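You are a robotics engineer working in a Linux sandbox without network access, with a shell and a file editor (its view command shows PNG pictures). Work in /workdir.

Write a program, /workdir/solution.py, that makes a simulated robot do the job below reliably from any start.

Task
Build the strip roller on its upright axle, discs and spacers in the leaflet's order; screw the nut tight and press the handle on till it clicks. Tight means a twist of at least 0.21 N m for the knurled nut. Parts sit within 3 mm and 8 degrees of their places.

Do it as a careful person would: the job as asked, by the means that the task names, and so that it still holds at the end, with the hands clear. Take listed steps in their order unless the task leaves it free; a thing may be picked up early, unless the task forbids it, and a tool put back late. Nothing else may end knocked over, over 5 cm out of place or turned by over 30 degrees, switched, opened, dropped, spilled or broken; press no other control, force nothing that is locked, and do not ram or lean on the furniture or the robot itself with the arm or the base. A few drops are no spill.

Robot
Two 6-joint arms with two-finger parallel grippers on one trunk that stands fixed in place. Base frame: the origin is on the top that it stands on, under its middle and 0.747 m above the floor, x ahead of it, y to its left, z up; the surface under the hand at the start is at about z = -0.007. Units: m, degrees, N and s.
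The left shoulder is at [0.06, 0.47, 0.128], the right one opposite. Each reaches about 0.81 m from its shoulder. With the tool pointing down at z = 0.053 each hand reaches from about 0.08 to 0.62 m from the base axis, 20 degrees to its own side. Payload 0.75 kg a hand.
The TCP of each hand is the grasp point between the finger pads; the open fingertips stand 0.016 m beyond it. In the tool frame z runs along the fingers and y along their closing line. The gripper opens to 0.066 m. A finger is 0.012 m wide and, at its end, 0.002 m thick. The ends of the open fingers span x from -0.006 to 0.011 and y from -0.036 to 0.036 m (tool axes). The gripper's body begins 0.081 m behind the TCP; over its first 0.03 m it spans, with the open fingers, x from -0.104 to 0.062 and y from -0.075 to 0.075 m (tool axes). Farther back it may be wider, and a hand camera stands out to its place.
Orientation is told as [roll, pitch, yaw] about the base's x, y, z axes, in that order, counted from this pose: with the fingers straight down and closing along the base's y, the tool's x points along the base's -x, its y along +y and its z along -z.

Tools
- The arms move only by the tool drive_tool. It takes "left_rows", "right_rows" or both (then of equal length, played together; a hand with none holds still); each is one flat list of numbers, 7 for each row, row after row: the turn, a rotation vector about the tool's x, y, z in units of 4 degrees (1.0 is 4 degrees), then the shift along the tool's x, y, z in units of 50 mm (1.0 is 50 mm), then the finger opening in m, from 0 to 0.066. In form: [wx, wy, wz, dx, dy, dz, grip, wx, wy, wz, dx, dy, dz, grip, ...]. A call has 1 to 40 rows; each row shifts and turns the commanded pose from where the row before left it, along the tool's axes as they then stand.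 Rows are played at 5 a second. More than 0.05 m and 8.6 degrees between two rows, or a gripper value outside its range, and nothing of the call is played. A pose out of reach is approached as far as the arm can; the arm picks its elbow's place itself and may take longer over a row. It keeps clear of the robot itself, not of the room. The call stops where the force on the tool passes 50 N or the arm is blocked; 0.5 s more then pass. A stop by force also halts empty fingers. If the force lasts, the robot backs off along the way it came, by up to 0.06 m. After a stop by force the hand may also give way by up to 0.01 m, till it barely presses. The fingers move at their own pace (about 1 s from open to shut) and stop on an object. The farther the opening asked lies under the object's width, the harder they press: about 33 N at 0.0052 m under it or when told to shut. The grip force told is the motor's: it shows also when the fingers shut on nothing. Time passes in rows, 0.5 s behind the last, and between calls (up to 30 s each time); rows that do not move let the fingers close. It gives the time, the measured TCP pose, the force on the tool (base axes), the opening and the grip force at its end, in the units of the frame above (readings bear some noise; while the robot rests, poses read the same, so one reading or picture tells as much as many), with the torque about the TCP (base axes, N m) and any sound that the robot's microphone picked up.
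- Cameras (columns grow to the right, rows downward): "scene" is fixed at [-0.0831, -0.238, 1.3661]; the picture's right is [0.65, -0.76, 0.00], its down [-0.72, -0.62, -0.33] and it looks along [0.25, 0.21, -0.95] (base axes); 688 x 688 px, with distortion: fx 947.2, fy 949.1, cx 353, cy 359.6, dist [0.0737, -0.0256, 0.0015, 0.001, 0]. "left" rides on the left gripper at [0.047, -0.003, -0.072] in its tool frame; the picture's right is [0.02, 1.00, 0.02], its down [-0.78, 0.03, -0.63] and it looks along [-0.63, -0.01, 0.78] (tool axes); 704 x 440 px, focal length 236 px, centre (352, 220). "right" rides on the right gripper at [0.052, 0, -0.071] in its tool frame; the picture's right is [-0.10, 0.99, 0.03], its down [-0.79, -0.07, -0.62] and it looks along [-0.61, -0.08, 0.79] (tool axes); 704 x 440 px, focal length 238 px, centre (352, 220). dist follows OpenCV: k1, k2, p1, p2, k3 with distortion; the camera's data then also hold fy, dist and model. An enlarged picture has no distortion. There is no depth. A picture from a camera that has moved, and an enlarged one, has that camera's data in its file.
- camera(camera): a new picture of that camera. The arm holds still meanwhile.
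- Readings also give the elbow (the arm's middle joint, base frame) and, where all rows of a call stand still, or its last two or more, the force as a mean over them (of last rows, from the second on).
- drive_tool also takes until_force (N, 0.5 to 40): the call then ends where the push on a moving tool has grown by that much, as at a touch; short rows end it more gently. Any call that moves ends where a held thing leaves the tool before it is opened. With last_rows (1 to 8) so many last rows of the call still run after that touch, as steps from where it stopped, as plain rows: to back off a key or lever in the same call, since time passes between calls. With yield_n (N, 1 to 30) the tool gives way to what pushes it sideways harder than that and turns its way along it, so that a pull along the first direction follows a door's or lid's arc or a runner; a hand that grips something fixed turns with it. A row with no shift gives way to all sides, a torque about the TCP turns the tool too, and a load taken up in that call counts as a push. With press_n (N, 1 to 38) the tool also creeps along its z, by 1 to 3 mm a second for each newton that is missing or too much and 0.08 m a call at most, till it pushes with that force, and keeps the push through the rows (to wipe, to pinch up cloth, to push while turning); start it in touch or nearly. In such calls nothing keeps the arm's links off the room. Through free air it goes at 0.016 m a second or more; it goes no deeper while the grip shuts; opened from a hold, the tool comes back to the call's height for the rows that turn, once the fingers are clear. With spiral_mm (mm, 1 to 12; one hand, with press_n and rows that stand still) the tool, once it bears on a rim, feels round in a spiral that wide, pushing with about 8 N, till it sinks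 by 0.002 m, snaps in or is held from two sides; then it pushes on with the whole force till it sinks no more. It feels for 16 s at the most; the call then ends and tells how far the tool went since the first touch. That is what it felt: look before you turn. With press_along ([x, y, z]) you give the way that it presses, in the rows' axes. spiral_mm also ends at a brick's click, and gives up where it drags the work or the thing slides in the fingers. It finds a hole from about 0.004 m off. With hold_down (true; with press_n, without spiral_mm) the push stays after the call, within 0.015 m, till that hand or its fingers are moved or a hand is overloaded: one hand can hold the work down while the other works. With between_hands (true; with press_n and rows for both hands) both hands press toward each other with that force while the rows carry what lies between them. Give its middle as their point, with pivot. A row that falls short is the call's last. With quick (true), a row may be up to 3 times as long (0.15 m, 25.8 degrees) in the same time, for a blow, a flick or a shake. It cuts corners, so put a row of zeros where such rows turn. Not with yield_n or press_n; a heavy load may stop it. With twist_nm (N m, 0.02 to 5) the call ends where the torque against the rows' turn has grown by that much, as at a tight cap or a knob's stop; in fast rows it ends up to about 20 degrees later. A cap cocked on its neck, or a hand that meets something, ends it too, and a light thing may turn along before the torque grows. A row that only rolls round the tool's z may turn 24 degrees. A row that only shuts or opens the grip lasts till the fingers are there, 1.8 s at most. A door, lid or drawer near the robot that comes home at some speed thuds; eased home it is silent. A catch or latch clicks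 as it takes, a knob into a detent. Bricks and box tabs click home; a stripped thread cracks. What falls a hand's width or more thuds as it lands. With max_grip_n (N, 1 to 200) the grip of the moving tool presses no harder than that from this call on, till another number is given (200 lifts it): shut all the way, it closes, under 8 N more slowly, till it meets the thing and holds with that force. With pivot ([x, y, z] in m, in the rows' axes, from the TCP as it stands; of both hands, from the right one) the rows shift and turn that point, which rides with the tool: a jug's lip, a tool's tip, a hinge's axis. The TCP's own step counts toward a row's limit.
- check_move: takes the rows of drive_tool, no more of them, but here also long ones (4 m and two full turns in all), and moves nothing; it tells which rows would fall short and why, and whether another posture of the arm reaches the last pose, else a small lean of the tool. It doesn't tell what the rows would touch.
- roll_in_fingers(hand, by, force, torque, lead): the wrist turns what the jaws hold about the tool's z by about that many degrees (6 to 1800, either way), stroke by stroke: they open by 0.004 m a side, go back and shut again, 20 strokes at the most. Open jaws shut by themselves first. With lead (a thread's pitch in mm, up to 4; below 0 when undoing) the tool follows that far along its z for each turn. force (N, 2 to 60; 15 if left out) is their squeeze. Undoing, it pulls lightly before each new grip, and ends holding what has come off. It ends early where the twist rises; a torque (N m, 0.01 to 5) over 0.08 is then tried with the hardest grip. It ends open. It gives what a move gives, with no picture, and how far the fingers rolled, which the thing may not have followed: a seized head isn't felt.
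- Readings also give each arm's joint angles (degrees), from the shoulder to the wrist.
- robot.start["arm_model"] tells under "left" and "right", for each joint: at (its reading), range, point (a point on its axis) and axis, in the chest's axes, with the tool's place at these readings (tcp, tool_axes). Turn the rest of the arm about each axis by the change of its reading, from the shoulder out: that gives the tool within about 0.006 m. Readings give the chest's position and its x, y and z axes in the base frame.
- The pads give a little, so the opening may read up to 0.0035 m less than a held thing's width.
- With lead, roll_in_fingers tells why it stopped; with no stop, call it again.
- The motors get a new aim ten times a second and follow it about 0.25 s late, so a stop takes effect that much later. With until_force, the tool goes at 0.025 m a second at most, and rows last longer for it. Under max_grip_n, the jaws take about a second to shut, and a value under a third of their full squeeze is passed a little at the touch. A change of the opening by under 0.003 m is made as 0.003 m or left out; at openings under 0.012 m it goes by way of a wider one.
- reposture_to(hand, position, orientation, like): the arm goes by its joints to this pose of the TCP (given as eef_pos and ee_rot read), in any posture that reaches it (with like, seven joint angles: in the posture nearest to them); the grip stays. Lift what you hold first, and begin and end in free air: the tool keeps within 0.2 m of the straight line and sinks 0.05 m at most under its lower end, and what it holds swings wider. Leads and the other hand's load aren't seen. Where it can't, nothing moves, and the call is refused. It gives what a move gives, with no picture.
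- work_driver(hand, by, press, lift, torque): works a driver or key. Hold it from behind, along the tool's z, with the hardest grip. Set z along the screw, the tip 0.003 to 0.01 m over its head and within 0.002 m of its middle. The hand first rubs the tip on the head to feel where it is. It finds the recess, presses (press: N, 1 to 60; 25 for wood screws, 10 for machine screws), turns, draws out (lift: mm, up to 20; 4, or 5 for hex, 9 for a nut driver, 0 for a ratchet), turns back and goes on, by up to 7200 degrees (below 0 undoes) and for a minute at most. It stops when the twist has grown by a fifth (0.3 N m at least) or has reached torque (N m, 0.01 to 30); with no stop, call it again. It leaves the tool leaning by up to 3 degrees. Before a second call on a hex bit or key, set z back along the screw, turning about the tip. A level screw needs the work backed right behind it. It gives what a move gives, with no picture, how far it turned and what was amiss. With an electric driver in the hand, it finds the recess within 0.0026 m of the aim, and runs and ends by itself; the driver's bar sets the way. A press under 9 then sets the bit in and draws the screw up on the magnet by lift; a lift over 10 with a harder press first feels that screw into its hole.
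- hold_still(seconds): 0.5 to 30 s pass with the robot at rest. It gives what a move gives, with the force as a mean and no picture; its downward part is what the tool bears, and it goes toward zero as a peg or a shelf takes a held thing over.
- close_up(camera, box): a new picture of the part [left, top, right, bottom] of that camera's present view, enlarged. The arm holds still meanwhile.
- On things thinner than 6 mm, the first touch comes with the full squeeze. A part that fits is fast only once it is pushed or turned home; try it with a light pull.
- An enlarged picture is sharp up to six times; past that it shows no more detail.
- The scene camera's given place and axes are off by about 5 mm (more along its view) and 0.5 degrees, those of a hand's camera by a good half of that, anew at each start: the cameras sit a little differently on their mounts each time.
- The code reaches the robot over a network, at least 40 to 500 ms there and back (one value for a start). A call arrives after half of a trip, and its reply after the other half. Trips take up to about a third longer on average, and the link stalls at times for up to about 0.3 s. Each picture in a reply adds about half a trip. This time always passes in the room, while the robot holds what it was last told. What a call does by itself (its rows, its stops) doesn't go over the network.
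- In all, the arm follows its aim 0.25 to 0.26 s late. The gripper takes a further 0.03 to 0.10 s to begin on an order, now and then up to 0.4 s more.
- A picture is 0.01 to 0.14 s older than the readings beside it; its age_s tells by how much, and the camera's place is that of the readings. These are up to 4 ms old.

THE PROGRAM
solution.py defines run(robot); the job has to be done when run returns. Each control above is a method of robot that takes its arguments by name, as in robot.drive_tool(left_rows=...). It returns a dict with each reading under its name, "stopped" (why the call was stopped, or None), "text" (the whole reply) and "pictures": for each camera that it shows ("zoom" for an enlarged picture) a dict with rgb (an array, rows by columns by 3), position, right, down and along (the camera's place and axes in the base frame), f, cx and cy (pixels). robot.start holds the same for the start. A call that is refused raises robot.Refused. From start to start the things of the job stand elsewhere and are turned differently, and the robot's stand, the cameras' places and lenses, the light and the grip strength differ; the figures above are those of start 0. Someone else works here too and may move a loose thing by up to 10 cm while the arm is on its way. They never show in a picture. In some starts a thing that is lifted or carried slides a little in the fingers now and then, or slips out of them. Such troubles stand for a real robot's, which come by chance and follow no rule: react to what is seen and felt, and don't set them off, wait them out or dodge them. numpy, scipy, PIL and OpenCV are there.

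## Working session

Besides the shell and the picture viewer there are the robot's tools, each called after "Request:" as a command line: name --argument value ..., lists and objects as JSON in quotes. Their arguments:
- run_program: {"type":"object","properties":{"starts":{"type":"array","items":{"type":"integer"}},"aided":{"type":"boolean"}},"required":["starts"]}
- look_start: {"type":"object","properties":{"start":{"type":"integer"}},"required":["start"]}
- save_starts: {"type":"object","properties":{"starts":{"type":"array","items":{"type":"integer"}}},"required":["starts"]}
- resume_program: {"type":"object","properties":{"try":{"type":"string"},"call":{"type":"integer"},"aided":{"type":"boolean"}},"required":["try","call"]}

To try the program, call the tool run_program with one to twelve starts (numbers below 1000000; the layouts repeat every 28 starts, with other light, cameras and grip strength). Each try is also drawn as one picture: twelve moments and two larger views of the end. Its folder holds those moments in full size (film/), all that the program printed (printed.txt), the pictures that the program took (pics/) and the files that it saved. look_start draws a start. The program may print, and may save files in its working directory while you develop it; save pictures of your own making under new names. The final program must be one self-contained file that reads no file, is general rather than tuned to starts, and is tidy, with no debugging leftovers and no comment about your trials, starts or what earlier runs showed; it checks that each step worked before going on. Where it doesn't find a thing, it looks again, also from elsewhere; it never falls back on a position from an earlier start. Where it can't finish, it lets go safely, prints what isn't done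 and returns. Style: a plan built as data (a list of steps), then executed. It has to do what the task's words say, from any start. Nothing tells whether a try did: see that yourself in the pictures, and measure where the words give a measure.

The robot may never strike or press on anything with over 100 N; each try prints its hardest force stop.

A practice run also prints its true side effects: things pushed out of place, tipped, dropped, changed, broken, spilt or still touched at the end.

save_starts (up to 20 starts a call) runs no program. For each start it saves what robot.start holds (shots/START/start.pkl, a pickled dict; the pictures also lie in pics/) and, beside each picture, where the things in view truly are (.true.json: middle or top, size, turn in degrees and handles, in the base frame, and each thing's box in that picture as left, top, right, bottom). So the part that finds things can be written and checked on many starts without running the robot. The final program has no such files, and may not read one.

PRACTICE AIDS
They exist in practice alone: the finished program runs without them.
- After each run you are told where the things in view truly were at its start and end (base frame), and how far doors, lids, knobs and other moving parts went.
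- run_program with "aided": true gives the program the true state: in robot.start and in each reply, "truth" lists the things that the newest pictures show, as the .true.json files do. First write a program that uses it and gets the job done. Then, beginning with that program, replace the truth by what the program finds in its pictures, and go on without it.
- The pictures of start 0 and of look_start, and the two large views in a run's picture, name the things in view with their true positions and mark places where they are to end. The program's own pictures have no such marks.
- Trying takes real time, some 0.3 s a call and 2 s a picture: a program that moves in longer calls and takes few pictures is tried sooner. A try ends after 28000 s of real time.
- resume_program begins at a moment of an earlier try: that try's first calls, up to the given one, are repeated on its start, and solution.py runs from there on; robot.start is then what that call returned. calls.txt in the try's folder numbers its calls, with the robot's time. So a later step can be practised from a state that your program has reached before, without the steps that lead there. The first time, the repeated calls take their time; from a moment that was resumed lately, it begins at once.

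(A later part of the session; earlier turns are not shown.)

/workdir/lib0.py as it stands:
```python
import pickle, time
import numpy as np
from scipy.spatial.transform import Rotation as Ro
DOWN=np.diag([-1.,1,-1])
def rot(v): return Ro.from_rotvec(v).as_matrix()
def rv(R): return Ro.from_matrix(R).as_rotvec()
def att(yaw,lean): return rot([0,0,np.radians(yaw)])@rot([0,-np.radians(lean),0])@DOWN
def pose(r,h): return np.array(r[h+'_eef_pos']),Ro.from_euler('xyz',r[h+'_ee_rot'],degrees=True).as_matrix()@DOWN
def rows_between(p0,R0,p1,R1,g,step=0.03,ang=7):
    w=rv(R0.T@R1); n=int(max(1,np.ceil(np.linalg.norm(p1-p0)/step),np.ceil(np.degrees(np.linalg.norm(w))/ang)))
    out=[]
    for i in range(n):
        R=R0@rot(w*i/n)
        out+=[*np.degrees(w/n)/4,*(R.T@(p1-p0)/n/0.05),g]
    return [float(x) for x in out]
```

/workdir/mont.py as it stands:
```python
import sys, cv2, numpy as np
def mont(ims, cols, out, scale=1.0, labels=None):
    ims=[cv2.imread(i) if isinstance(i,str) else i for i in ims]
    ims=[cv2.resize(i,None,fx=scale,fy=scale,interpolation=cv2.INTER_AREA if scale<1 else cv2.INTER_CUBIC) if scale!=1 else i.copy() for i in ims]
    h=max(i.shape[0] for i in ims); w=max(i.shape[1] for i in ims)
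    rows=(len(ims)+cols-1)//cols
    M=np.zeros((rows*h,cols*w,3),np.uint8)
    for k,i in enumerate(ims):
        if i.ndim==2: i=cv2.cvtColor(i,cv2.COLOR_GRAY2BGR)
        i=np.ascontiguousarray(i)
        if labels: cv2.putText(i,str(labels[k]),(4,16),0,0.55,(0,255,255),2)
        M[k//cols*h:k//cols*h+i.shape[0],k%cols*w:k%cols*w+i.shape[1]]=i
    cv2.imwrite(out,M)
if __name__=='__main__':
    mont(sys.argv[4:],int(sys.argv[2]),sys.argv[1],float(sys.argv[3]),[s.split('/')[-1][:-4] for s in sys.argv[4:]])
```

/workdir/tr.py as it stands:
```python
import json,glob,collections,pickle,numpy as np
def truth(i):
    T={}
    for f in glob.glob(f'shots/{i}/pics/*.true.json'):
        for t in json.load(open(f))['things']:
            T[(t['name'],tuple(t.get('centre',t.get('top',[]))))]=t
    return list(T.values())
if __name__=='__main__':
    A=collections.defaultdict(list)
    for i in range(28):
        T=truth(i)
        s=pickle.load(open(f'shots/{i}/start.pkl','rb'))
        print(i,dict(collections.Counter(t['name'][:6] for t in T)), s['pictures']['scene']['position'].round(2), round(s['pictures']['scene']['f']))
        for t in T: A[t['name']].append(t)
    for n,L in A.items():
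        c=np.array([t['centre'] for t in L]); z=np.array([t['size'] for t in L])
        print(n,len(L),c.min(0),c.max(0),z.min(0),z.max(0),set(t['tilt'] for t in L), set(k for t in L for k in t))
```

Request:
run_program --starts '[0,5]' --aided true

```text
start 0: the program ran to its end; ended at 83 s after 73 calls; force stops 0; side effects: none; picture: runs/006_start0/film.png
truly, at the start (base frame, m): end collar middle [0.306, -0.065, -0.003], turned 25.0 degrees; fluted disc middle [0.249, 0.217, 0.014], turned 71.0 degrees; wide spacer middle [0.467, -0.253, 0.005], turned 122.0 degrees; fluted disc middle [0.263, 0.29, 0.014], turned -88.0 degrees; narrow spacer middle [0.446, 0.097, -0.001], turned 154.0 degrees; fluted disc middle [0.279, 0.368, 0.014], turned -89.0 degrees; narrow spacer middle [0.45, -0.025, -0.001], turned 50.0 degrees; fluted disc middle [0.327, 0.2, 0.014], turned 87.0 degrees; wide spacer middle [0.252, -0.228, 0.005], turned -4.0 degrees; fluted disc middle [0.34, 0.274, 0.014], turned 99.0 degrees; narrow spacer middle [0.216, 0.061, -0.001], turned -140.0 degrees; fluted disc middle [0.355, 0.35, 0.014], turned -86.0 degrees; narrow spacer middle [0.321, -0.25, -0.001], turned -95.0 degrees; fluted disc middle [0.404, 0.185, 0.014], turned 76.0 degrees; end collar middle [0.423, -0.194, -0.003], turned 82.0 degrees; knurled nut middle [0.128, -0.086, -0.002], turned 156.0 degrees
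truly, at the end (base frame, m): end collar middle [0.306, -0.065, -0.003], turned 25.0 degrees; fluted disc middle [0.249, 0.217, 0.014], turned 71.0 degrees; wide spacer middle [0.467, -0.253, 0.005], turned 122.0 degrees; fluted disc middle [0.263, 0.29, 0.014], turned -88.0 degrees; narrow spacer middle [0.446, 0.097, -0.001], turned 154.0 degrees; fluted disc middle [0.279, 0.368, 0.014], turned -89.0 degrees; narrow spacer middle [0.45, -0.025, -0.001], turned 50.0 degrees; fluted disc middle [0.327, 0.2, 0.014], turned 87.0 degrees; wide spacer middle [0.252, -0.228, 0.005], turned -4.0 degrees; fluted disc middle [0.34, 0.274, 0.014], turned 99.0 degrees; narrow spacer middle [0.216, 0.061, -0.001], turned -140.0 degrees; fluted disc middle [0.355, 0.35, 0.014], turned -86.0 degrees; narrow spacer middle [0.321, -0.25, -0.001], turned -95.0 degrees; fluted disc middle [0.404, 0.185, 0.014], turned 76.0 degrees; end collar middle [0.423, -0.194, -0.003], turned 82.0 degrees; knurled nut middle [0.128, -0.086, -0.002], turned 156.0 degrees
213.1 156.9] -83 0 err [ 1.7 -2.7  5.5] [0.3 0.8 1.4] later [0. 0. 0.] None [-3.1, 6.7, -4.0] [64.0, -11.5, 0.0, 115.3, 0.6, 76.8, -18.0] 0.76 0.45
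23 [372.6 196.7 220.7] -12 0 err [ 1.7 -2.6  2.5] [0.4 0.9 0.5] later [0. 0. 0.] None [-7.7, 7.2, -4.0] [41.1, 12.3, 0.0, 75.0, 0.3, 93.8, 29.5] 1.2 0.72
24 [292.6 324.4  73.9] -44 45 err [ 1.2 -6.5  5.1] [0.2 0.8 0.5] later [0. 0. 0.] None [5.4, -2.9, 1.8] [22.9, -26.0, 0.0, 158.3, 69.8, 15.2, -83.6] 1.06 0.45
25 [183.9 223.  108.4] -77 45 err [ 0.6 -2.2  1.9] [0.3 0.9 1.3] later [0. 0. 0.] None [-2.9, 4.4, -2.8] [50.6, -31.7, 0.0, 154.2, 49.4, 24.0, -65.2] 0.76 0.44
26 [355.6 352.1 158.4] -59 20 err [-4.5 -4.8  1.9] [-0.3  1.   0.5] later [0. 0. 0.] None [-5.8, 1.9, -3.8] [13.8, -15.2, 0.0, 121.6, 16.6, 61.1, -51.3] 0.94 0.68
27 [285.2 322.  112.1] -14 45 err [ 0.7 -5.2  9. ] [-0.3  0.7  1.3] later [0. 0. 0.] None [2.7, -0.2, 3.3] [53.3, -32.2, 0.0, 152.1, -51.9, 34.7, 77.8] 1.02 0.47
28 [347.  239.8 187.8] -49 20 err [ 0.  -1.4  2.1] [0.3 1.2 1.1] later [0. 0. 0.] None [-6.4, 2.4, -3.4] [36.5, -9.3, 0.0, 109.8, 5.0, 61.1, -13.2] 0.92 0.45
29 [321.7 359.2 248.5] 3 0 err [ 1.7 -4.5 -2.2] [0.3 1.9 0.3] later [0. 0. 0.] None [0.3, -1.3, -4.3] [23.2, -12.3, 0.0, 99.9, 0.6, 94.3, 26.4] 0.96 0.7
30 [281.  187.  169.5] -52 20 err [ 5.5 -3.9  6.7] [0.  0.8 1.3] later [0. 0. 0.] None [1.1, -0.4, 3.5] [51.7, -9.9, 0.0, 113.2, 0.1, 57.2, 1.4] 1.09 0.45
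31 [178.8 157.9 246.3] -91 20 err [ 7.6 -6.3 -2.1] [1.6 0.8 1.5] later [0. 0. 0.] None [0.5, -0.4, -4.0] [63.4, -13.9, 0.0, 103.9, 8.9, 73.9, -27.0] 0.79 0.46
32 [334.1 294.8 147.2] -81 20 err [ 2.  -4.8  9.7] [-0.1  0.6  1.2] later [0. 0. 0.] None [0.0, -0.3, 3.1] [22.9, -10.8, 0.0, 118.1, 19.0, 63.3, -64.0] 0.97 0.67
33 [227.2 232.7 100.3] -50 45 err [ 4.2 -5.   6.1] [0.4 0.6 1.2] later [0. 0. 0.] None [3.4, -5.9, 0.0] [60.1, -27.7, 0.0, 152.7, -35.3, 13.9, 43.0] 1.01 0.45
34 [294.2 171.6 123.4] -65 0 err [-0.  -1.7  1.4] [0.1 0.9 1. ] later [0. 0. 0.] None [-5.8, 6.1, -2.1] [51.7, 7.4, 0.0, 100.7, 0.7, 72.6, -12.2] 0.96 0.47
35 [248.2 274.1 148.9] -40 20 err [ 2.4 -8.   2.4] [0.3 0.9 0.5] later [0. 0. 0.] None [3.9, -4.0, 2.7] [48.8, -25.1, 0.0, 131.6, -3.2, 54.7, 10.8] 0.76 0.7
taken
[{'name': 'end collar', 'centre': [0.306, -0.065, -0.003], 'size': [0.033, 0.033, 0.008], 'yaw': 25.0, 'tilt': 0, 'foot_top_z': [-0.007, 0.001]}, {'name': 'fluted disc', 'centre': [0.249, 0.217, 0.014], 'size': [0.057, 0.057, 0.005], 'yaw': 71.0, 'tilt': 0, 'foot_top_z': [0.011, 0.016]}]

start 5: the program ran to its end; ended at 87 s after 73 calls; force stops 0; side effects: none; picture: runs/006_start5/film.png
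truly, at the start (base frame, m): end collar middle [0.354, -0.325, -0.002], turned -87.0 degrees; fluted disc middle [0.253, 0.133, 0.014], turned 120.0 degrees; wide spacer middle [0.404, -0.113, 0.006], turned 77.0 degrees; fluted disc middle [0.239, 0.207, 0.014], turned -93.0 degrees; fluted disc middle [0.222, 0.279, 0.014], turned 108.0 degrees; narrow spacer middle [0.178, -0.018, 0.0], turned 143.0 degrees; fluted disc middle [0.329, 0.148, 0.014], turned 104.0 degrees; wide spacer middle [0.449, -0.108, 0.006], turned -119.0 degrees; fluted disc middle [0.313, 0.223, 0.014], turned -62.0 degrees; narrow spacer middle [0.429, -0.02, 0.0], turned -150.0 degrees; fluted disc middle [0.299, 0.294, 0.014], turned -49.0 degrees; narrow spacer middle [0.527, -0.246, 0.0], turned -9.0 degrees; fluted disc middle [0.405, 0.166, 0.014], turned -79.0 degrees; end collar middle [0.48, -0.013, -0.002], turned 34.0 degrees; knurled nut middle [0.262, -0.186, -0.001], turned -140.0 degrees; roller handle middle [0.191, -0.361, 0.006], turned 82.0 degrees
truly, at the end (base frame, m): end collar middle [0.354, -0.325, -0.002], turned -87.0 degrees; fluted disc middle [0.253, 0.133, 0.014], turned 120.0 degrees; wide spacer middle [0.404, -0.113, 0.006], turned 77.0 degrees; fluted disc middle [0.239, 0.207, 0.014], turned -93.0 degrees; narrow spacer middle [0.059, -0.201, 0.0], turned 132.0 degrees; fluted disc middle [0.222, 0.279, 0.014], turned 108.0 degrees; narrow spacer middle [0.178, -0.018, 0.0], turned 143.0 degrees; fluted disc middle [0.329, 0.148, 0.014], turned 104.0 degrees; wide spacer middle [0.449, -0.108, 0.006], turned -119.0 degrees; fluted disc middle [0.313, 0.223, 0.014], turned -62.0 degrees; narrow spacer middle [0.429, -0.02, 0.0], turned -150.0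 degrees; fluted disc middle [0.299, 0.294, 0.014], turned -49.0 degrees; narrow spacer middle [0.527, -0.246, 0.0], turned -9.0 degrees; fluted disc middle [0.405, 0.166, 0.014], turned -79.0 degrees; end collar middle [0.48, -0.013, -0.002], turned 34.0 degrees; knurled nut middle [0.262, -0.186, -0.001], turned -140.0 degrees
156.9] -83 0 err [ 2.8 -2.7  4.5] [0.6 0.5 1.7] later [0. 0. 0.] None [-3.6, 5.9, -2.4] [64.2, -11.2, 0.0, 115.2, 0.1, 76.8, -17.4] 0.84 0.47
23 [372.6 196.7 220.7] -12 0 err [ 1.2 -2.6  2.7] [0.7 1.  0.2] later [0. 0. 0.] None [-6.6, 5.9, -3.8] [41.2, 12.4, 0.0, 74.9, 0.2, 94.0, 29.4] 1.25 0.71
24 [292.6 324.4  73.9] -44 45 err [-0.6 -8.3  7.2] [0.4 0.7 0.5] later [0. 0. 0.] None [4.1, -5.1, 1.4] [24.1, -26.8, 0.0, 158.1, 65.6, 14.6, -78.7] 1.12 0.52
25 [183.9 223.  108.4] -77 45 err [ 1.4 -2.8  3.3] [0.5 0.4 1.4] later [0. 0. 0.] None [-1.9, 4.9, -2.1] [51.0, -31.7, 0.0, 154.0, 48.1, 23.7, -64.0] 0.92 0.47
26 [355.6 352.1 158.4] -59 20 err [-2.2 -5.4  2.5] [-0.1  0.8  0.3] later [0. 0. 0.] None [-5.8, 0.3, -1.8] [13.9, -14.8, 0.0, 121.1, 16.4, 61.0, -51.3] 1.07 0.75
27 [285.2 322.  112.1] -14 45 err [ 0.9 -4.1  7.5] [-0.   0.2  1.3] later [0. 0. 0.] None [1.3, 1.6, 3.5] [53.5, -32.1, 0.0, 152.6, -53.4, 34.6, 79.1] 1.13 0.48
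28 [347.  239.8 187.8] -49 20 err [-2.9 -4.   3.3] [0.6 0.9 0.9] later [0. 0. 0.] None [-6.3, 2.4, -3.6] [37.4, -9.5, 0.0, 109.8, 4.4, 61.1, -12.4] 0.99 0.69
29 [321.7 359.2 248.5] 3 0 err [-0.8 -5.9 -1.2] [0.4 1.4 0.3] later [0. 0. 0.] None [0.1, -0.6, -4.4] [23.9, -12.8, 0.0, 100.3, 0.2, 94.1, 27.1] 0.93 0.45
30 [281.  187.  169.5] -52 20 err [ 4.2 -4.   8.4] [-0.1  0.6  1.9] later [0. 0. 0.] None [1.2, 0.5, 4.5] [52.1, -10.2, 0.0, 113.3, -0.4, 57.2, 2.5] 1.08 0.77
31 [178.8 157.9 246.3] -91 20 err [ 7.2 -6.2 -1.9] [1.5 0.6 1.8] later [0. 0. 0.] None [0.2, -0.2, -4.4] [63.6, -14.1, 0.0, 104.1, 8.5, 73.6, -26.3] 0.85 0.48
32 [334.1 294.8 147.2] -81 20 err [-0.2 -5.7  8.2] [0.3 0.2 1.1] later [0. 0. 0.] None [-0.7, -0.7, 3.7] [23.5, -11.2, 0.0, 118.7, 18.5, 62.6, -63.4] 1.07 0.5
33 [227.2 232.7 100.3] -50 45 err [ 3.5 -5.2  8.1] [0.3 0.4 1.7] later [0. 0. 0.] None [2.4, -0.9, 3.2] [60.9, -28.1, 0.0, 152.6, -37.9, 14.8, 46.3] 0.98 0.69
34 [294.2 171.6 123.4] -65 0 err [ 0.4 -3.4  3.4] [0.3 0.6 1. ] later [0. 0. 0.] None [-4.5, 5.6, -1.4] [52.0, 7.6, 0.0, 100.1, 0.3, 73.0, -11.9] 0.94 0.45
35 [248.2 274.1 148.9] -40 20 err [ 0.2 -7.2  5.7] [0.6 0.7 0.5] later [0. 0. 0.] None [1.3, -5.3, 2.7] [49.5, -25.7, 0.0, 131.4, -3.9, 55.6, 11.7] 0.73 0.44
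taken
[{'name': 'end collar', 'centre': [0.354, -0.325, -0.002], 'size': [0.032, 0.032, 0.008], 'yaw': -87.0, 'tilt': 0, 'foot_top_z': [-0.006, 0.002]}, {'name': 'fluted disc', 'centre': [0.253, 0.133, 0.014], 'size': [0.055, 0.055, 0.005], 'yaw': 120.0, 'tilt': 0, 'foot_top_z': [0.012, 0.017]}]
```

```bash
cd /workdir; ls runs; cut -c1-220 runs/006_start0/printed.txt | head -44
```

```text
003_start2
004_start2
005_start0
006_start0
006_start5
0 [268.2 266.1  91.2] -48 45 err [ 2.5 -3.3  5.1] [0.5 0.9 0.5] later [0. 0. 0.] None [2.8, -5.5, 0.3] [41.7, -26.5, 0.0, 154.1, 26.1, 9.6, -29.9] 1.05 0.62
1 [273.3 274.4  86.5] -50 45 err [ 1.7 -3.7  8.2] [-0.3  0.5  0.9] later [0. 0. 0.] None [0.0, -1.8, 2.7] [36.3, -26.5, 0.0, 155.0, 52.5, 12.1, -60.9] 0.49 0.65
2 [239.  275.9 107.5] -48 45 err [ 3.6 -5.3  8.1] [-0.2  1.1  1.2] later [0. 0. 0.] None [4.6, -3.9, -0.1] [47.5, -36.7, 0.0, 155.7, 0.3, 16.7, 0.9] 0.47 0.43
3 [446.1 322.1 214.2] -17 0 err [-0.9 -0.5 -0.7] [0.1 1.2 0.5] later [0. 0. 0.] None [-9.4, 2.9, -3.5] [20.9, 11.3, 0.0, 78.2, 0.4, 91.7, 4.5] 0.97 0.45
4 [214.4 239.7 246.1] -95 20 err [ 7.6 -3.3  6. ] [0.5 0.7 1.7] later [0. 0. 0.] None [4.9, -3.9, 3.7] [44.9, -23.1, 0.0, 110.6, 15.1, 80.1, -48.9] 1.27 0.78
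5 [357.6 230.5 199.7] 3 20 err [ 0.8 -1.2  1.7] [0.1 1.3 0.5] later [0. 0. 0.] None [-6.4, 5.2, -3.5] [46.3, -3.4, 0.0, 101.1, -15.1, 70.7, 53.1] 1.4 0.44
6 [187.2 154.8 179.7] -54 20 err [ 6.2 -6.   3.5] [0.7 0.8 1.8] later [0. 0. 0.] None [2.6, -8.4, 1.1] [70.8, -12.7, 0.0, 114.6, -6.7, 60.2, 21.1] 0.97 0.68
7 [371.5 308.7 153.8] 7 0 err [-3.5  0.7  1. ] [0.1 1.1 0.3] later [0. 0. 0.] None [-7.2, 3.5, -3.6] [27.3, 0.2, 0.0, 104.0, 0.5, 76.9, 34.0] 1.09 0.43
8 [300.2 233.8 217.9] -13 0 err [ 4.4 -2.9 -2.8] [0.9 1.8 1.6] later [0. 0. 0.] None [0.2, -1.1, -4.6] [43.9, -2.0, 0.0, 95.0, 0.6, 88.9, 32.9] 0.69 0.39
9 [371.2 245.3 144.9] -6 0 err [ 1.3 -4.5  6.3] [0.2 1.1 1.1] later [0. 0. 0.] None [-3.1, 1.5, 1.6] [36.0, 7.6, 0.0, 95.3, 0.5, 78.2, 31.3] 0.6 0.6
10 [190.1 240.6  93.6] -80 45 err [ 4.2 -7.3  6.6] [0.4 0.5 0.8] later [0. 0. 0.] None [2.7, -6.3, 0.9] [42.1, -29.4, 0.0, 155.3, 59.3, 29.8, -83.9] 1.25 0.46
11 [283.1 297.5  80.8] -26 45 err [-1.5 -1.4  2.5] [0.2 1.6 1.1] later [0. 0. 0.] None [-3.1, 4.9, -0.4] [50.2, -25.6, 0.0, 156.3, -63.9, 19.1, 82.1] 0.97 0.66
12 [315.9 367.6 182.7] -30 20 err [-3.6 -4.1  1.2] [0.1 1.1 1.1] later [0. 0. 0.] None [-5.2, 1.5, -3.4] [20.7, -27.7, 0.0, 127.0, 3.3, 62.0, -8.8] 0.72 0.43
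13 [283.7 278.8 111.3] -34 45 err [ 3.2 -3.8  9.1] [-0.   0.7  1.4] later [0. 0. 0.] None [0.4, 0.2, 5.2] [47.1, -29.3, 0.0, 150.6, -33.2, 17.9, 42.5] 0.7 0.43
14 [197.9 251.7 111.3] -63 45 err [ 4.2 -4.   7.6] [0.1 0.2 1.1] later [0. 0. 0.] None [2.5, -5.1, 0.9] [52.4, -39.1, 0.0, 156.4, 20.1, 19.4, -25.6] 0.69 0.66
15 [214.1 256.7  70.3] -57 45 err [ 1.5 -4.7 11.7] [-0.1  0.1  0.3] later [0. 0. 0.] None [1.7, -0.2, 3.1] [51.6, -30.9, 0.0, 160.8, 36.7, 6.5, -40.3] 0.44 0.37
16 [212.8 146.7 169.5] -49 0 err [ 4.2 -2.8  4.4] [0.7 0.6 1. ] later [0. 0. 0.] None [-3.3, 7.9, -3.7] [64.2, 2.0, 0.0, 98.1, 0.3, 80.9, 15.8] 1.02 0.46
17 [243.9 262.6  87.1] -61 45 err [ 2.9 -5.1  6.3] [0.4 0.7 0.2] later [0. 0. 0.] None [4.8, -4.0, 0.8] [37.3, -27.7, 0.0, 155.8, 58.8, 19.1, -74.1] 0.94 0.67
18 [333.4 369.4 153.4] -44 0 err [-4.1 -2.   2.7] [-0.4  1.1  0.6] later [0. 0. 0.] None [-7.5, 2.0, -1.9] [20.3, -10.9, 0.0, 116.1, 0.8, 75.8, -23.7] 0.86 0.41
19 [373.2 275.5 136.7] -44 0 err [-0.6 -0.5  1.8] [0.  1.2 0.9] later [0. 0. 0.] None [-5.4, 5.2, -2.5] [31.6, 4.7, 0.0, 101.6, 0.6, 74.8, -11.9] 0.65 0.41
20 [298.4 196.2 179.3] -15 0 err [ 3.5 -1.3 -1.4] [1.3 1.6 0.8] later [0. 0. 0.] None [0.5, 0.0, -4.4] [48.5, 3.4, 0.0, 95.5, 0.3, 83.2, 34.2] 0.75 0.63
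21 [319.7 297.  178.3] -47 20 err [ 1.5 -3.   3.3] [0.5 1.1 1.2] later [0. 0. 0.] None [5.6, -4.2, 2.9] [30.6, -19.1, 0.0, 120.7, 6.0, 60.3, -17.1] 0.76 0.43
22 [182.4 213.1 156.9] -83 0 err [ 1.7 -2.7  5.5] [0.3 0.8 1.4] later [0. 0. 0.] None [-3.1, 6.7, -4.0] [64.0, -11.5, 0.0, 115.3, 0.6, 76.8, -18.0] 0.76 0.45
23 [372.6 196.7 220.7] -12 0 err [ 1.7 -2.6  2.5] [0.4 0.9 0.5] later [0. 0. 0.] None [-7.7, 7.2, -4.0] [41.1, 12.3, 0.0, 75.0, 0.3, 93.8, 29.5] 1.2 0.72
24 [292.6 324.4  73.9] -44 45 err [ 1.2 -6.5  5.1] [0.2 0.8 0.5] later [0. 0. 0.] None [5.4, -2.9, 1.8] [22.9, -26.0, 0.0, 158.3, 69.8, 15.2, -83.6] 1.06 0.45
25 [183.9 223.  108.4] -77 45 err [ 0.6 -2.2  1.9] [0.3 0.9 1.3] later [0. 0. 0.] None [-2.9, 4.4, -2.8] [50.6, -31.7, 0.0, 154.2, 49.4, 24.0, -65.2] 0.76 0.44
26 [355.6 352.1 158.4] -59 20 err [-4.5 -4.8  1.9] [-0.3  1.   0.5] later [0. 0. 0.] None [-5.8, 1.9, -3.8] [13.8, -15.2, 0.0, 121.6, 16.6, 61.1, -51.3] 0.94 0.68
27 [285.2 322.  112.1] -14 45 err [ 0.7 -5.2  9. ] [-0.3  0.7  1.3] later [0. 0. 0.] None [2.7, -0.2, 3.3] [53.3, -32.2, 0.0, 152.1, -51.9, 34.7, 77.8] 1.02 0.47
28 [347.  239.8 187.8] -49 20 err [ 0.  -1.4  2.1] [0.3 1.2 1.1] later [0. 0. 0.] None [-6.4, 2.4, -3.4] [36.5, -9.3, 0.0, 109.8, 5.0, 61.1, -13.2] 0.92 0.45
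29 [321.7 359.2 248.5] 3 0 err [ 1.7 -4.5 -2.2] [0.3 1.9 0.3] later [0. 0. 0.] None [0.3, -1.3, -4.3] [23.2, -12.3, 0.0, 99.9, 0.6, 94.3, 26.4] 0.96 0.7
30 [281.  187.  169.5] -52 20 err [ 5.5 -3.9  6.7] [0.  0.8 1.3] later [0. 0. 0.] None [1.1, -0.4, 3.5] [51.7, -9.9, 0.0, 113.2, 0.1, 57.2, 1.4] 1.09 0.45
31 [178.8 157.9 246.3] -91 20 err [ 7.6 -6.3 -2.1] [1.6 0.8 1.5] later [0. 0. 0.] None [0.5, -0.4, -4.0] [63.4, -13.9, 0.0, 103.9, 8.9, 73.9, -27.0] 0.79 0.46
32 [334.1 294.8 147.2] -81 20 err [ 2.  -4.8  9.7] [-0.1  0.6  1.2] later [0. 0. 0.] None [0.0, -0.3, 3.1] [22.9, -10.8, 0.0, 118.1, 19.0, 63.3, -64.0] 0.97 0.67
33 [227.2 232.7 100.3] -50 45 err [ 4.2 -5.   6.1] [0.4 0.6 1.2] later [0. 0. 0.] None [3.4, -5.9, 0.0] [60.1, -27.7, 0.0, 152.7, -35.3, 13.9, 43.0] 1.01 0.45
34 [294.2 171.6 123.4] -65 0 err [-0.  -1.7  1.4] [0.1 0.9 1. ] later [0. 0. 0.] None [-5.8, 6.1, -2.1] [51.7, 7.4, 0.0, 100.7, 0.7, 72.6, -12.2] 0.96 0.47
35 [248.2 274.1 148.9] -40 20 err [ 2.4 -8.   2.4] [0.3 0.9 0.5] later [0. 0. 0.] None [3.9, -4.0, 2.7] [48.8, -25.1, 0.0, 131.6, -3.2, 54.7, 10.8] 0.76 0.7
taken
[{'name': 'end collar', 'centre': [0.306, -0.065, -0.003], 'size': [0.033, 0.033, 0.008], 'yaw': 25.0, 'tilt': 0, 'foot_top_z': [-0.007, 0.001]}, {'name': 'fluted disc', 'centre': [0.249, 0.217, 0.014], 'size': [0.057, 0
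```

```bash
cd /workdir && ls runs/006_start0 runs/006_start0/pics | head -24; python3 mont.py v/a.png 3 0.8 $(ls runs/006_start0/pics/*left*.png | sed -n 2,10p)
```

```text
runs/006_start0:
calls.txt
film
film.png
log.pkl
pics
printed.txt
solution.py

runs/006_start0/pics:
000_left.json
000_left.png
000_right.json
000_right.png
000_scene.json
000_scene.png
003_left.json
003_left.png
006_left.json
006_left.png
008_left.json
008_left.png
010_left.json
010_left.png
```

View /workdir/v/a.png

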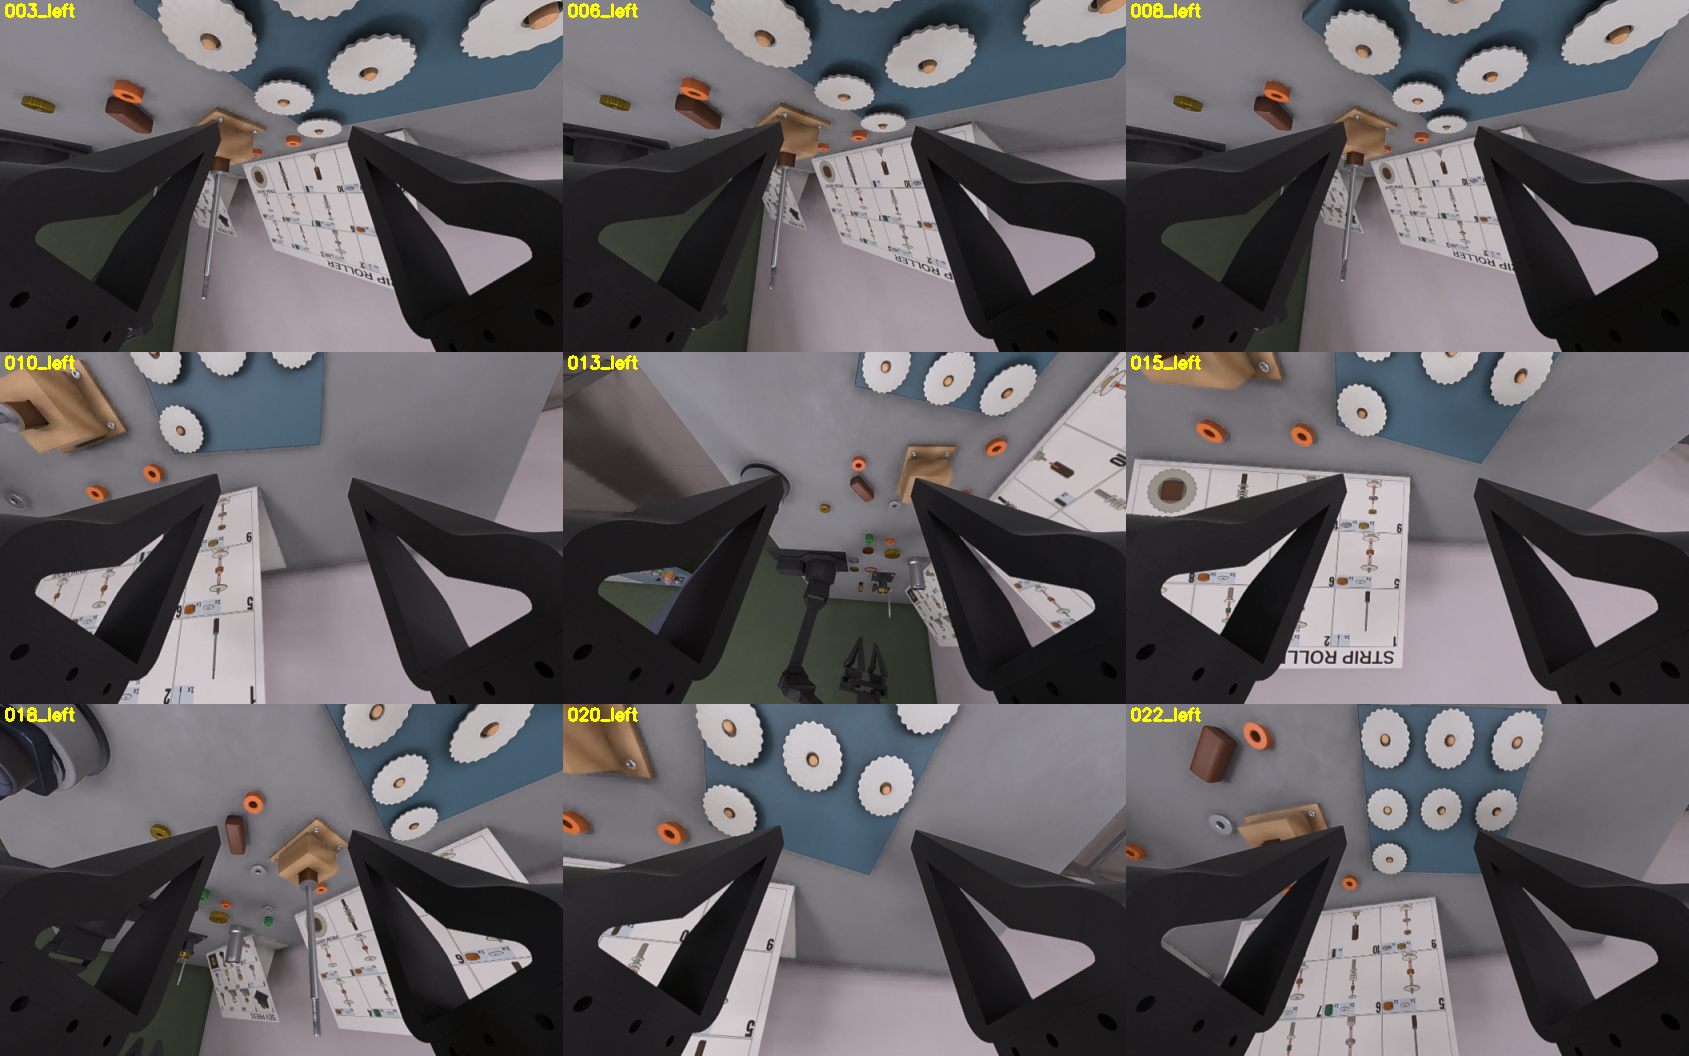

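```bash
cd /workdir && cat > pnp1.py <<'E'
import pickle,sys,cv2,numpy as np
from scipy.optimize import least_squares,minimize
from scipy.ndimage import map_coordinates
from lib0 import *
from tr import truth
np.set_printoptions(precision=1,suppress=True,linewidth=200)
def proj(P,c,R,p):
    q=(P-c)@R
    return q[...,:2]/np.maximum(q[...,2:],1e-3)*p['f']+[p['cx']-.5,p['cy']-.5]
def sil(t,c,n=40):
    C=np.array(t['centre']); r=t['size'][0]/2; h=t['size'][2]
    if 'disc' in t['name']: r*=0.97
    th=np.linspace(0,2*np.pi,n,endpoint=False); d=np.c_[np.cos(th),np.sin(th),0*th]
    near=((c-C-r*d)*d).sum(1)>0
    P=C+r*d+np.where(near,-h/2,h/2)[:,None]*[0,0,1]
    return P,np.c_[-d[:,1],d[:,0],0*th]
def solve(p,T,tcp,x0=None):
    im=p['rgb'].astype(np.float32); H,W=im.shape[:2]
    R0=np.array([p['right'],p['down'],p['along']]).T; c0=np.array(p['position'])
    g=im.mean(2); mn=im.min(2); mx=im.max(2)
    dark=cv2.dilate(((mx<60)&(mx-mn<12)).astype(np.uint8),np.ones((7,7)))>0
    teal=((im[...,2]-im[...,0])/(g+10)>0.2).astype(np.float32)
    sat=(((mx-mn)/(mx+10)>0.45)&(im[...,2]<im[...,1])).astype(np.float32)
    white=((mn>0.8*np.percentile(mn,97))).astype(np.float32)
    def cam(x):
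        Rx=rot(x[:3]); return tcp+x[3:]+Rx@(c0-tcp),Rx@R0
    th=np.linspace(0,2*np.pi,16,endpoint=False); d=np.c_[np.cos(th),np.sin(th),0*th]
    D=[t for t in T if 'disc' in t['name']]; S=[t for t in T if 'spacer' in t['name'] or 'nut' in t['name']]
    sets=[(np.vstack([t['centre']+d*0.022 for t in D]),white-teal),(np.vstack([t['centre']+d*0.035 for t in D]),teal-white),(np.vstack([t['centre']+d*0.009 for t in S]),2*sat)]
    def score(x,ms):
        c,R=cam(x); s=0
        for (P,_),m in zip(sets,ms):
            u=proj(P,c,R,p); s+=map_coordinates(m,u.T[::-1],order=1).sum()
        return -s
    ms=[cv2.GaussianBlur(m,(0,0),2) for _,m in sets]
    rng=np.random.default_rng(0)
    X=rng.normal(size=(2500,6))*[.05,.05,.05,.005,.005,.005]
    if x0 is not None: X=X*0.5+x0
    sc=[score(x,ms) for x in X]; sg=np.array([.02]*3+[.004]*3)
    best=min((minimize(lambda y:score(y*sg,ms),X[i]/sg,method='Powell',options=dict(xtol=1e-2,ftol=1e-3)) for i in np.argsort(sc)[:3]),key=lambda r:r.fun)
    x=best.x*sg
    ims=cv2.GaussianBlur(im,(0,0),0.7)
    for w in (6,4,3,2.5):
        c,R=cam(x)
        PP=[sil(t,c,40 if 'disc' in t['name'] else 24) for t in D+S]; P=np.vstack([a for a,b in PP]); Tn=np.vstack([b for a,b in PP])
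        u=proj(P,c,R,p); t=proj(P+Tn*1e-4,c,R,p)-u; t/=np.linalg.norm(t,axis=1)[:,None]+1e-12; n=np.c_[t[:,1],-t[:,0]]
        ok=(u[:,0]>7)&(u[:,0]<W-8)&(u[:,1]>7)&(u[:,1]<H-8)
        P,u,n=P[ok],u[ok],n[ok]; ok=~dark[u[:,1].astype(int),u[:,0].astype(int)]; P,u,n=P[ok],u[ok],n[ok]
        s=np.arange(-w,w+.01,.1); q=(u[:,None]+s[None,:,None]*n[:,None]).astype(np.float32)
        v=cv2.remap(ims,q[...,0],q[...,1],cv2.INTER_CUBIC); gr=np.linalg.norm(v[:,10:]-v[:,:-10],axis=2)
        k=gr.argmax(1); ok=gr.max(1)>10; e=u+s[k+5][:,None]*n
        P,e,n=P[ok],e[ok],n[ok]
        if len(P)<30: return None
        r=least_squares(lambda x:((proj(P,*cam(x),p)-e)*n).sum(1),x,loss='cauchy',f_scale=.7,x_scale=sg); x=r.x
    cov=np.linalg.inv(r.jac.T@r.jac)
    return x,np.median(abs(r.fun)),len(P),cov
if __name__=='__main__':
    run,i=sys.argv[1],int(sys.argv[2])
    st,log=pickle.load(open(run+'/log.pkl','rb')); T=truth(i); out=[]
    for k,(r,c,p1,R1) in enumerate(log):
        p=c['pictures']['left']; tcp,R=pose(r,'left')
        s=solve(p,T,tcp)
        if s is None: continue
        x=s[0]; sd=np.sqrt(np.diag(s[3]))
        if s[1]<0.6:
            print(k,np.delete(r['left_joint angles'],2),'rot',np.degrees(x[:3]),'tool',np.degrees(R.T@x[:3]),'t',x[3:]*1e3,'%.2f'%s[1],s[2],'%.1f'%(sd[3:].max()*1e3))
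            out.append((r,x,s[3],p1,R1,{a:b for a,b in p.items() if a!='rgb'},k))
    pickle.dump((st['arm_model'],out),open(run+'/pnp.pkl','wb'))
E
(python3 pnp1.py runs/006_start0 0 > /tmp/a.txt &  python3 pnp1.py runs/006_start5 5 > /tmp/b.txt; wait); cat /tmp/a.txt; wc -l /tmp/b.txt
```

```text
0 [ 41.7 -26.5 154.1  26.1   9.6 -29.9] rot [ 0.8  2.2 -0.1] tool [ 0.9  2.1 -0.7] t [ 4.   4.2 -4.7] 0.52 223 0.4
1 [ 36.3 -26.5 155.   52.5  12.1 -60.9] rot [-0.2  1.9 -0.5] tool [ 1.5  1.  -0.7] t [ 4.8  1.1 -1.3] 0.51 226 0.3
2 [ 47.5 -36.7 155.7   0.3  16.7   0.9] rot [1.5 2.2 0.5] tool [ 0.   2.6 -0.8] t [ 6.2  7.2 -6. ] 0.51 232 0.4
3 [20.9 11.3 78.2  0.4 91.7  4.5] rot [-0.3  3.7 -0.6] tool [1.4 3.5 0.6] t [3.7 5.5 0.5] 0.29 94 3.5
4 [ 44.9 -23.1 110.6  15.1  80.1 -48.9] rot [ 0.9  2.3 -1.1] tool [2.6 0.8 0.2] t [ 2.7  3.9 -1.6] 0.34 205 1.0
5 [ 46.3  -3.4 101.1 -15.1  70.7  53.1] rot [1.5 1.6 0.2] tool [-1.6  1.5  0.3] t [-3.1  9.3 -5.3] 0.33 121 2.5
6 [ 70.8 -12.7 114.6  -6.7  60.2  21.1] rot [2.4 1.7 0.2] tool [-0.2  2.9 -0.1] t [ 5.2 11.3 -5.8] 0.36 205 0.6
7 [ 27.3   0.2 104.    0.5  76.9  34. ] rot [ 0.   3.3 -0. ] tool [-0.4  3.2  0. ] t [-0.8  5.8  0. ] 0.48 159 1.4
8 [43.9 -2.  95.   0.6 88.9 32.9] rot [ 0.8  2.9 -0.4] tool [-0.3  3.   0.5] t [-0.   8.2 -1.1] 0.38 285 0.7
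10 [ 42.1 -29.4 155.3  59.3  29.8 -83.9] rot [-0.4  1.7 -0.6] tool [ 1.7 -0.1 -0.7] t [4.6 0.4 0.4] 0.49 202 0.5
11 [ 50.2 -25.6 156.3 -63.9  19.1  82.1] rot [2.2 1.2 2.5] tool [-2.8  1.9 -0.8] t [ 9.3 15.2 -4.4] 0.52 134 0.4
12 [ 20.7 -27.7 127.    3.3  62.   -8.8] rot [-0.1  2.3 -0.2] tool [ 1.2  2.  -0.2] t [-0.8  3.7 -2.3] 0.40 191 0.8
13 [ 47.1 -29.3 150.6 -33.2  17.9  42.5] rot [2.  1.4 1.7] tool [-1.9  2.3 -0.6] t [ 8.6 12.4 -6.2] 0.44 179 0.5
14 [ 52.4 -39.1 156.4  20.1  19.4 -25.6] rot [ 1.1  1.9 -0.2] tool [ 1.   1.9 -0.6] t [ 4.9  4.2 -5.4] 0.41 227 0.4
15 [ 51.6 -30.9 160.8  36.7   6.5 -40.3] rot [ 0.7  2.1 -0.6] tool [ 1.4  1.8 -0.6] t [ 1.5  2.3 -3.5] 0.54 188 0.4
16 [64.2  2.  98.1  0.3 80.9 15.8] rot [ 1.9  2.5 -0.3] tool [0.6 3.1 0.3] t [ 4. 11. -2.] 0.32 204 0.6
17 [ 37.3 -27.7 155.8  58.8  19.1 -74.1] rot [-0.4  1.8 -0.7] tool [ 1.7  0.6 -0.7] t [ 5.4  0.4 -0.3] 0.52 216 0.4
18 [ 20.3 -10.9 116.1   0.8  75.8 -23.7] rot [-0.4  2.8 -0.1] tool [2.2 1.8 0.1] t [1.  3.5 0.1] 0.40 259 0.5
19 [ 31.6   4.7 101.6   0.6  74.8 -11.9] rot [ 0.3  2.8 -0. ] tool [1.8 2.3 0. ] t [ 1.1  6.4 -0.8] 0.47 225 0.5
20 [48.5  3.4 95.5  0.3 83.2 34.2] rot [ 1.2  2.9 -0.2] tool [-0.4  3.1  0.3] t [ 0.8  9.4 -1. ] 0.34 239 0.6
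21 [ 30.6 -19.1 120.7   6.   60.3 -17.1] rot [ 0.4  2.5 -0.3] tool [ 1.5  2.1 -0.3] t [ 1.5  4.7 -2.5] 0.41 240 0.6
22 [ 64.  -11.5 115.3   0.6  76.8 -18. ] rot [ 2.   2.2 -0. ] tool [1.9 2.3 0. ] t [ 3.7  8.8 -1.8] 0.42 211 0.6
23 [41.1 12.3 75.   0.3 93.8 29.5] rot [ 0.7  2.6 -0.5] tool [-0.1  2.7  0.6] t [-0.6  8.3 -1.1] 0.43 177 2.1
24 [ 22.9 -26.  158.3  69.8  15.2 -83.6] rot [-1.2  1.2 -0.5] tool [ 1.5  0.1 -0.8] t [ 5.8 -0.6  1.4] 0.48 207 0.3
25 [ 50.6 -31.7 154.2  49.4  24.  -65.2] rot [ 0.2  1.8 -0.7] tool [ 1.7  0.6 -0.7] t [ 4.1  1.8 -1.9] 0.54 174 0.6
26 [ 13.8 -15.2 121.6  16.6  61.1 -51.3] rot [-0.7  2.2 -0.6] tool [ 2.3  0.6 -0.2] t [ 2.4  0.9 -0.2] 0.40 223 0.6
27 [ 53.3 -32.2 152.1 -51.9  34.7  77.8] rot [2.3 1.3 2.6] tool [-3.2  1.7 -0.5] t [ 7.6 14.  -3.3] 0.48 149 1.0
28 [ 36.5  -9.3 109.8   5.   61.1 -13.2] rot [ 0.7  2.6 -0.2] tool [ 1.4  2.3 -0.3] t [ 1.8  6.3 -2.7] 0.37 184 0.7
29 [ 23.2 -12.3  99.9   0.6  94.3  26.4] rot [-0.5  3.3 -0.6] tool [0.3 3.3 0.7] t [-0.2  5.1 -0.6] 0.33 228 2.2
30 [ 51.7  -9.9 113.2   0.1  57.2   1.4] rot [ 1.6  2.4 -0. ] tool [ 0.8  2.8 -0.3] t [ 3.6  8.4 -3.9] 0.39 167 0.6
31 [ 63.4 -13.9 103.9   8.9  73.9 -27. ] rot [ 1.8  2.2 -0.8] tool [2.3 1.8 0. ] t [ 4.8  6.7 -4.4] 0.29 150 1.6
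33 [ 60.1 -27.7 152.7 -35.3  13.9  43. ] rot [2.4 1.  1.7] tool [-1.8  2.5 -0.6] t [12.  11.6 -7. ] 0.49 203 0.3
35 [ 48.8 -25.1 131.6  -3.2  54.7  10.8] rot [1.4 2.4 0.2] tool [ 0.3  2.8 -0.3] t [ 2.4  8.6 -4.3] 0.47 300 0.4
34 /tmp/b.txt
```

```bash
cd /workdir && cat > fit1.py <<'E'
import pickle,sys,numpy as np
from scipy.optimize import least_squares
from lib0 import *
np.set_printoptions(precision=2,suppress=True,linewidth=200)
J=[0,1,3,4,5,6]
class Kin:
    def __init__(s,m):
        s.at=np.radians(m['at'])[J]; s.P=np.array(m['point'])[J]+[0,0,0.1281]; s.A=np.array(m['axis'])[J]; s.A/=np.linalg.norm(s.A,axis=1)[:,None]
        s.tcp=np.array(m['tcp'])+[0,0,0.1281]; s.R=rot(rv(np.array(m['tool_axes']).T))
    def fk(s,q,full=False):
        R=np.eye(3);t=np.zeros(3);P=[];A=[]
        for p,a,d in zip(s.P,s.A,q-s.at):
            P.append(R@p+t);A.append(R@a)
            Q=rot(a*d); t=t+R@(p-Q@p); R=R@Q
        if full: return R@s.tcp+t,R@s.R,np.array(P),np.array(A)
        return R@s.tcp+t,R@s.R
    def ik(s,p,R,q):
        q=q.copy()
        for i in range(30):
            a,B,P,A=s.fk(q,1); e=np.r_[p-a,rv(R@B.T)]
            q+=np.linalg.lstsq(np.c_[np.cross(A,a-P),A].T,e,rcond=1e-5)[0]
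            if np.abs(e).max()<1e-7:break
        return q
    def grav(s,q):
        a,B,P,A=s.fk(q,1)
        M=[(1,(P[1]+2*P[2])/3,.8),(2,(P[2]+P[3])/2,.32),(3,(P[3]+P[4])/2,.41),(4,P[4]+.04*B[:,2],.12),(5,P[4]+.1*B[:,2]-.01*B[:,0],.7)]
        return np.array([sum(A[j]@np.cross(c-P[j],[0,0,-9.8*m]) for k,c,m in M if k>=j) for j in range(6)])
if __name__=='__main__':
  for run in sys.argv[1:]:
    am,out=pickle.load(open(run+'/pnp.pkl','rb')); K=Kin(am['left'])
    Q=np.radians([o[0]['left_joint angles'] for o in out])[:,J]
    e=[np.r_[(K.fk(q)[0]-pose(o[0],'left')[0])*1e3,np.degrees(rv(K.fk(q)[1]@pose(o[0],'left')[1].T))] for q,o in zip(Q,out)]
    print('fk vs reading',np.mean(e,0),np.std(e,0))
    Q=np.array([K.ik(*pose(o[0],'left'),q) for q,o in zip(Q,out)])
    G=np.array([K.grav(q) for q in Q]); 
    S=np.sign(np.diff(Q,axis=0,prepend=K.at[None]))
    def res(x,mode,raw=False):
        o_=[]
        for q,g,s,o in zip(Q,G,S,out):
            p,R=pose(o[0],'left'); dq=x[:6].copy()
            if 'g' in mode: dq+=x[12:18]*g
            if 'b' in mode: dq+=x[18:24]*s
            if 'k' in mode: dq+=x[24:30]*(q-Q.mean(0))
            if 's' in mode: dq+=x[30:36]*np.tanh(g/0.02)
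            p2,R2=K.fk(q+dq); p2=p2+R2@x[9:12]; R2=R2@rot(x[6:9])
            if 't' in mode: p2=p2+x[36:39]
            d=np.r_[rv(R2@R.T),p2-p]-o[1]
            C=o[2]+np.diag([.001**2]*3+[.0003**2]*3)
            o_.append(d if raw else np.linalg.cholesky(np.linalg.inv(C)).T@d)
        return np.array(o_) if raw else np.r_[np.ravel(o_),x/.1]
    for mode in ('','t','tg','tb','tk','ts','tgs','tgbks'):
        r=least_squares(res,np.zeros(39),args=(mode,),x_scale=.01); x=r.x; d=res(x,mode,1)
        print(mode,'cost %.0f'%r.cost,'rms',np.degrees(d[:,:3].std(0)),d[:,3:].std(0)*1e3)
        if mode in('','t','tgbks'):print('   off',np.degrees(x[:6]),'cam',np.degrees(x[6:9]),x[9:12]*1e3,'t',x[36:]*1e3)
    print(np.degrees(x[12:36]).reshape(4,6))
E
python3 fit1.py runs/006_start0 runs/006_start5
```

```text
fk vs reading [-0.01  0.04  0.1   0.   -0.01 -0.  ] [0.19 0.24 0.3  0.04 0.05 0.04]
 cost 764 rms [0.16 0.35 0.12] [1.38 1.95 1.34]
   off [-1.28  1.01 -0.75  1.45  2.37 -0.79] cam [0.04 0.11 0.79] [-0.26  4.17 -0.  ] t [0. 0. 0.]
t cost 316 rms [0.11 0.33 0.13] [1.33 0.59 0.93]
   off [-0.56  0.22  0.07  1.56  2.27 -0.53] cam [-0.22  0.16  0.53] [-0.05  2.16  1.87] t [7.4  2.09 2.15]
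tg cost 308 rms [0.12 0.34 0.13] [1.31 0.56 0.95]
tb cost 308 rms [0.11 0.34 0.13] [1.31 0.58 0.93]
tk cost 301 rms [0.11 0.33 0.12] [1.31 0.57 0.91]
ts cost 315 rms [0.11 0.33 0.13] [1.33 0.59 0.94]
tgs cost 307 rms [0.12 0.34 0.13] [1.32 0.56 0.96]
tgbks cost 277 rms [0.12 0.34 0.12] [1.27 0.55 0.93]
   off [-0.55 -0.21  0.62  1.54  2.56 -0.5 ] cam [-0.22  0.07  0.5 ] [-0.18  2.26  1.79] t [8.41 1.18 2.31]
[[-0.    0.13 -0.25 -0.14  0.75 -0.03]
 [-0.05 -0.   -0.01 -0.   -0.05 -0.  ]
 [ 0.26 -0.74 -0.12 -0.31  0.13 -0.15]
 [-0.   -0.21  0.62  0.   -0.4  -1.31]]
fk vs reading [-0.02 -0.04  0.1  -0.01  0.    0.  ] [0.2  0.22 0.32 0.05 0.06 0.05]
 cost 426 rms [0.38 0.39 0.24] [2.15 1.82 2.13]
   off [-0.96 -0.82  0.21  4.14 -0.41  1.19] cam [ 0.07  0.09 -1.19] [-1.37  2.4   2.77] t [0. 0. 0.]
t cost 116 rms [0.33 0.38 0.23] [1.82 1.01 1.44]
   off [-1.33  0.24 -0.74  4.18 -0.43  1.06] cam [ 0.17  0.06 -1.06] [-1.35  1.97  3.13] t [-5.79  3.04  0.76]
tg cost 108 rms [0.33 0.4  0.23] [1.83 1.01 1.44]
tb cost 110 rms [0.34 0.38 0.23] [1.84 1.02 1.44]
tk cost 94 rms [0.32 0.41 0.22] [1.88 1.02 1.44]
ts cost 112 rms [0.33 0.38 0.23] [1.81 1.04 1.43]
tgs cost 105 rms [0.33 0.4  0.23] [1.82 1.02 1.43]
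tgbks cost 83 rms [0.32 0.41 0.22] [1.94 0.96 1.41]
   off [-1.28  0.7  -0.62  4.17 -0.5   1.04] cam [ 0.16 -0.04 -1.04] [-1.01  2.06  3.01] t [-6.2   3.56  1.62]
[[-0.   -0.29  0.12 -0.42 -0.12  0.06]
 [-0.    0.01 -0.01 -0.02 -0.01  0.01]
 [-0.1   1.16 -0.34 -0.13 -0.27  0.13]
 [ 0.    0.7  -0.62 -0.   -0.05  3.15]]
```

```bash
cd /workdir && cp lib0.py solution.py && sed -n '/^J=/,/^if __name__/p' fit1.py | grep -v '^if __name' >> solution.py && cat >> solution.py <<'E'
def run(robot):
    log=[]
    r=robot.start
    K=Kin(r['arm_model']['left']); h='left'
    p,R=pose(r,'right')
    r=robot.drive_tool(right_rows=rows_between(p,R,np.array([0.25,-0.3,0.3]),att(40,0),0.066))
    rng=np.random.default_rng(1)
    def rec(tag,r,qc):
        q=K.ik(*pose(r,h),np.radians(r['left_joint angles'])[J]); log.append((tag,qc.copy(),q,r)); return q
    for (p,yaw,lean) in [((0.3,0.25,0.25),-40,0),((0.25,0.05,0.28),-60,30),((0.3,0.2,0.08),-40,25)]:
        pc=np.array(p);Rc=att(yaw,lean)
        r=robot.reposture_to(hand=h,position=list(p),orientation=[float(x) for x in Ro.from_matrix(Rc@DOWN.T).as_euler('xyz',degrees=True)],like=r['left_joint angles'])
        qc=K.ik(pc,Rc,np.radians(r['left_joint angles'])[J]); rec('rep',r,qc)
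        rec('hold',robot.hold_still(seconds=3),qc)
        def step(dq,tag):
            nonlocal qc,pc,Rc
            qc=qc+dq; p1,R1=K.fk(qc); r=robot.drive_tool(left_rows=rows_between(pc,Rc,p1,R1,0.066,0.01,3)); pc,Rc=p1,R1; rec(tag,r,qc); return r
        d=np.radians([1,1,-1,1,1,1])
        step(d*2,'big+')
        for i in range(10): step(-d*0.2,'s-')
        rec('hold',robot.hold_still(seconds=5),qc)
        for i in range(10): step(d*0.2,'s+')
        step(-d*4,'big-'); rec('hold',robot.hold_still(seconds=2),qc)
        r=step(d*4,'big+'); rec('hold',robot.hold_still(seconds=2),qc)
        robot.close_up(camera='left',box=[230,100,470,250])
    robot.camera(camera='right')
    robot.close_up(camera='right',box=[250,100,490,250])
    pickle.dump((robot.start,log),open('log.pkl','wb'))
E
```

```text
(no output)
```

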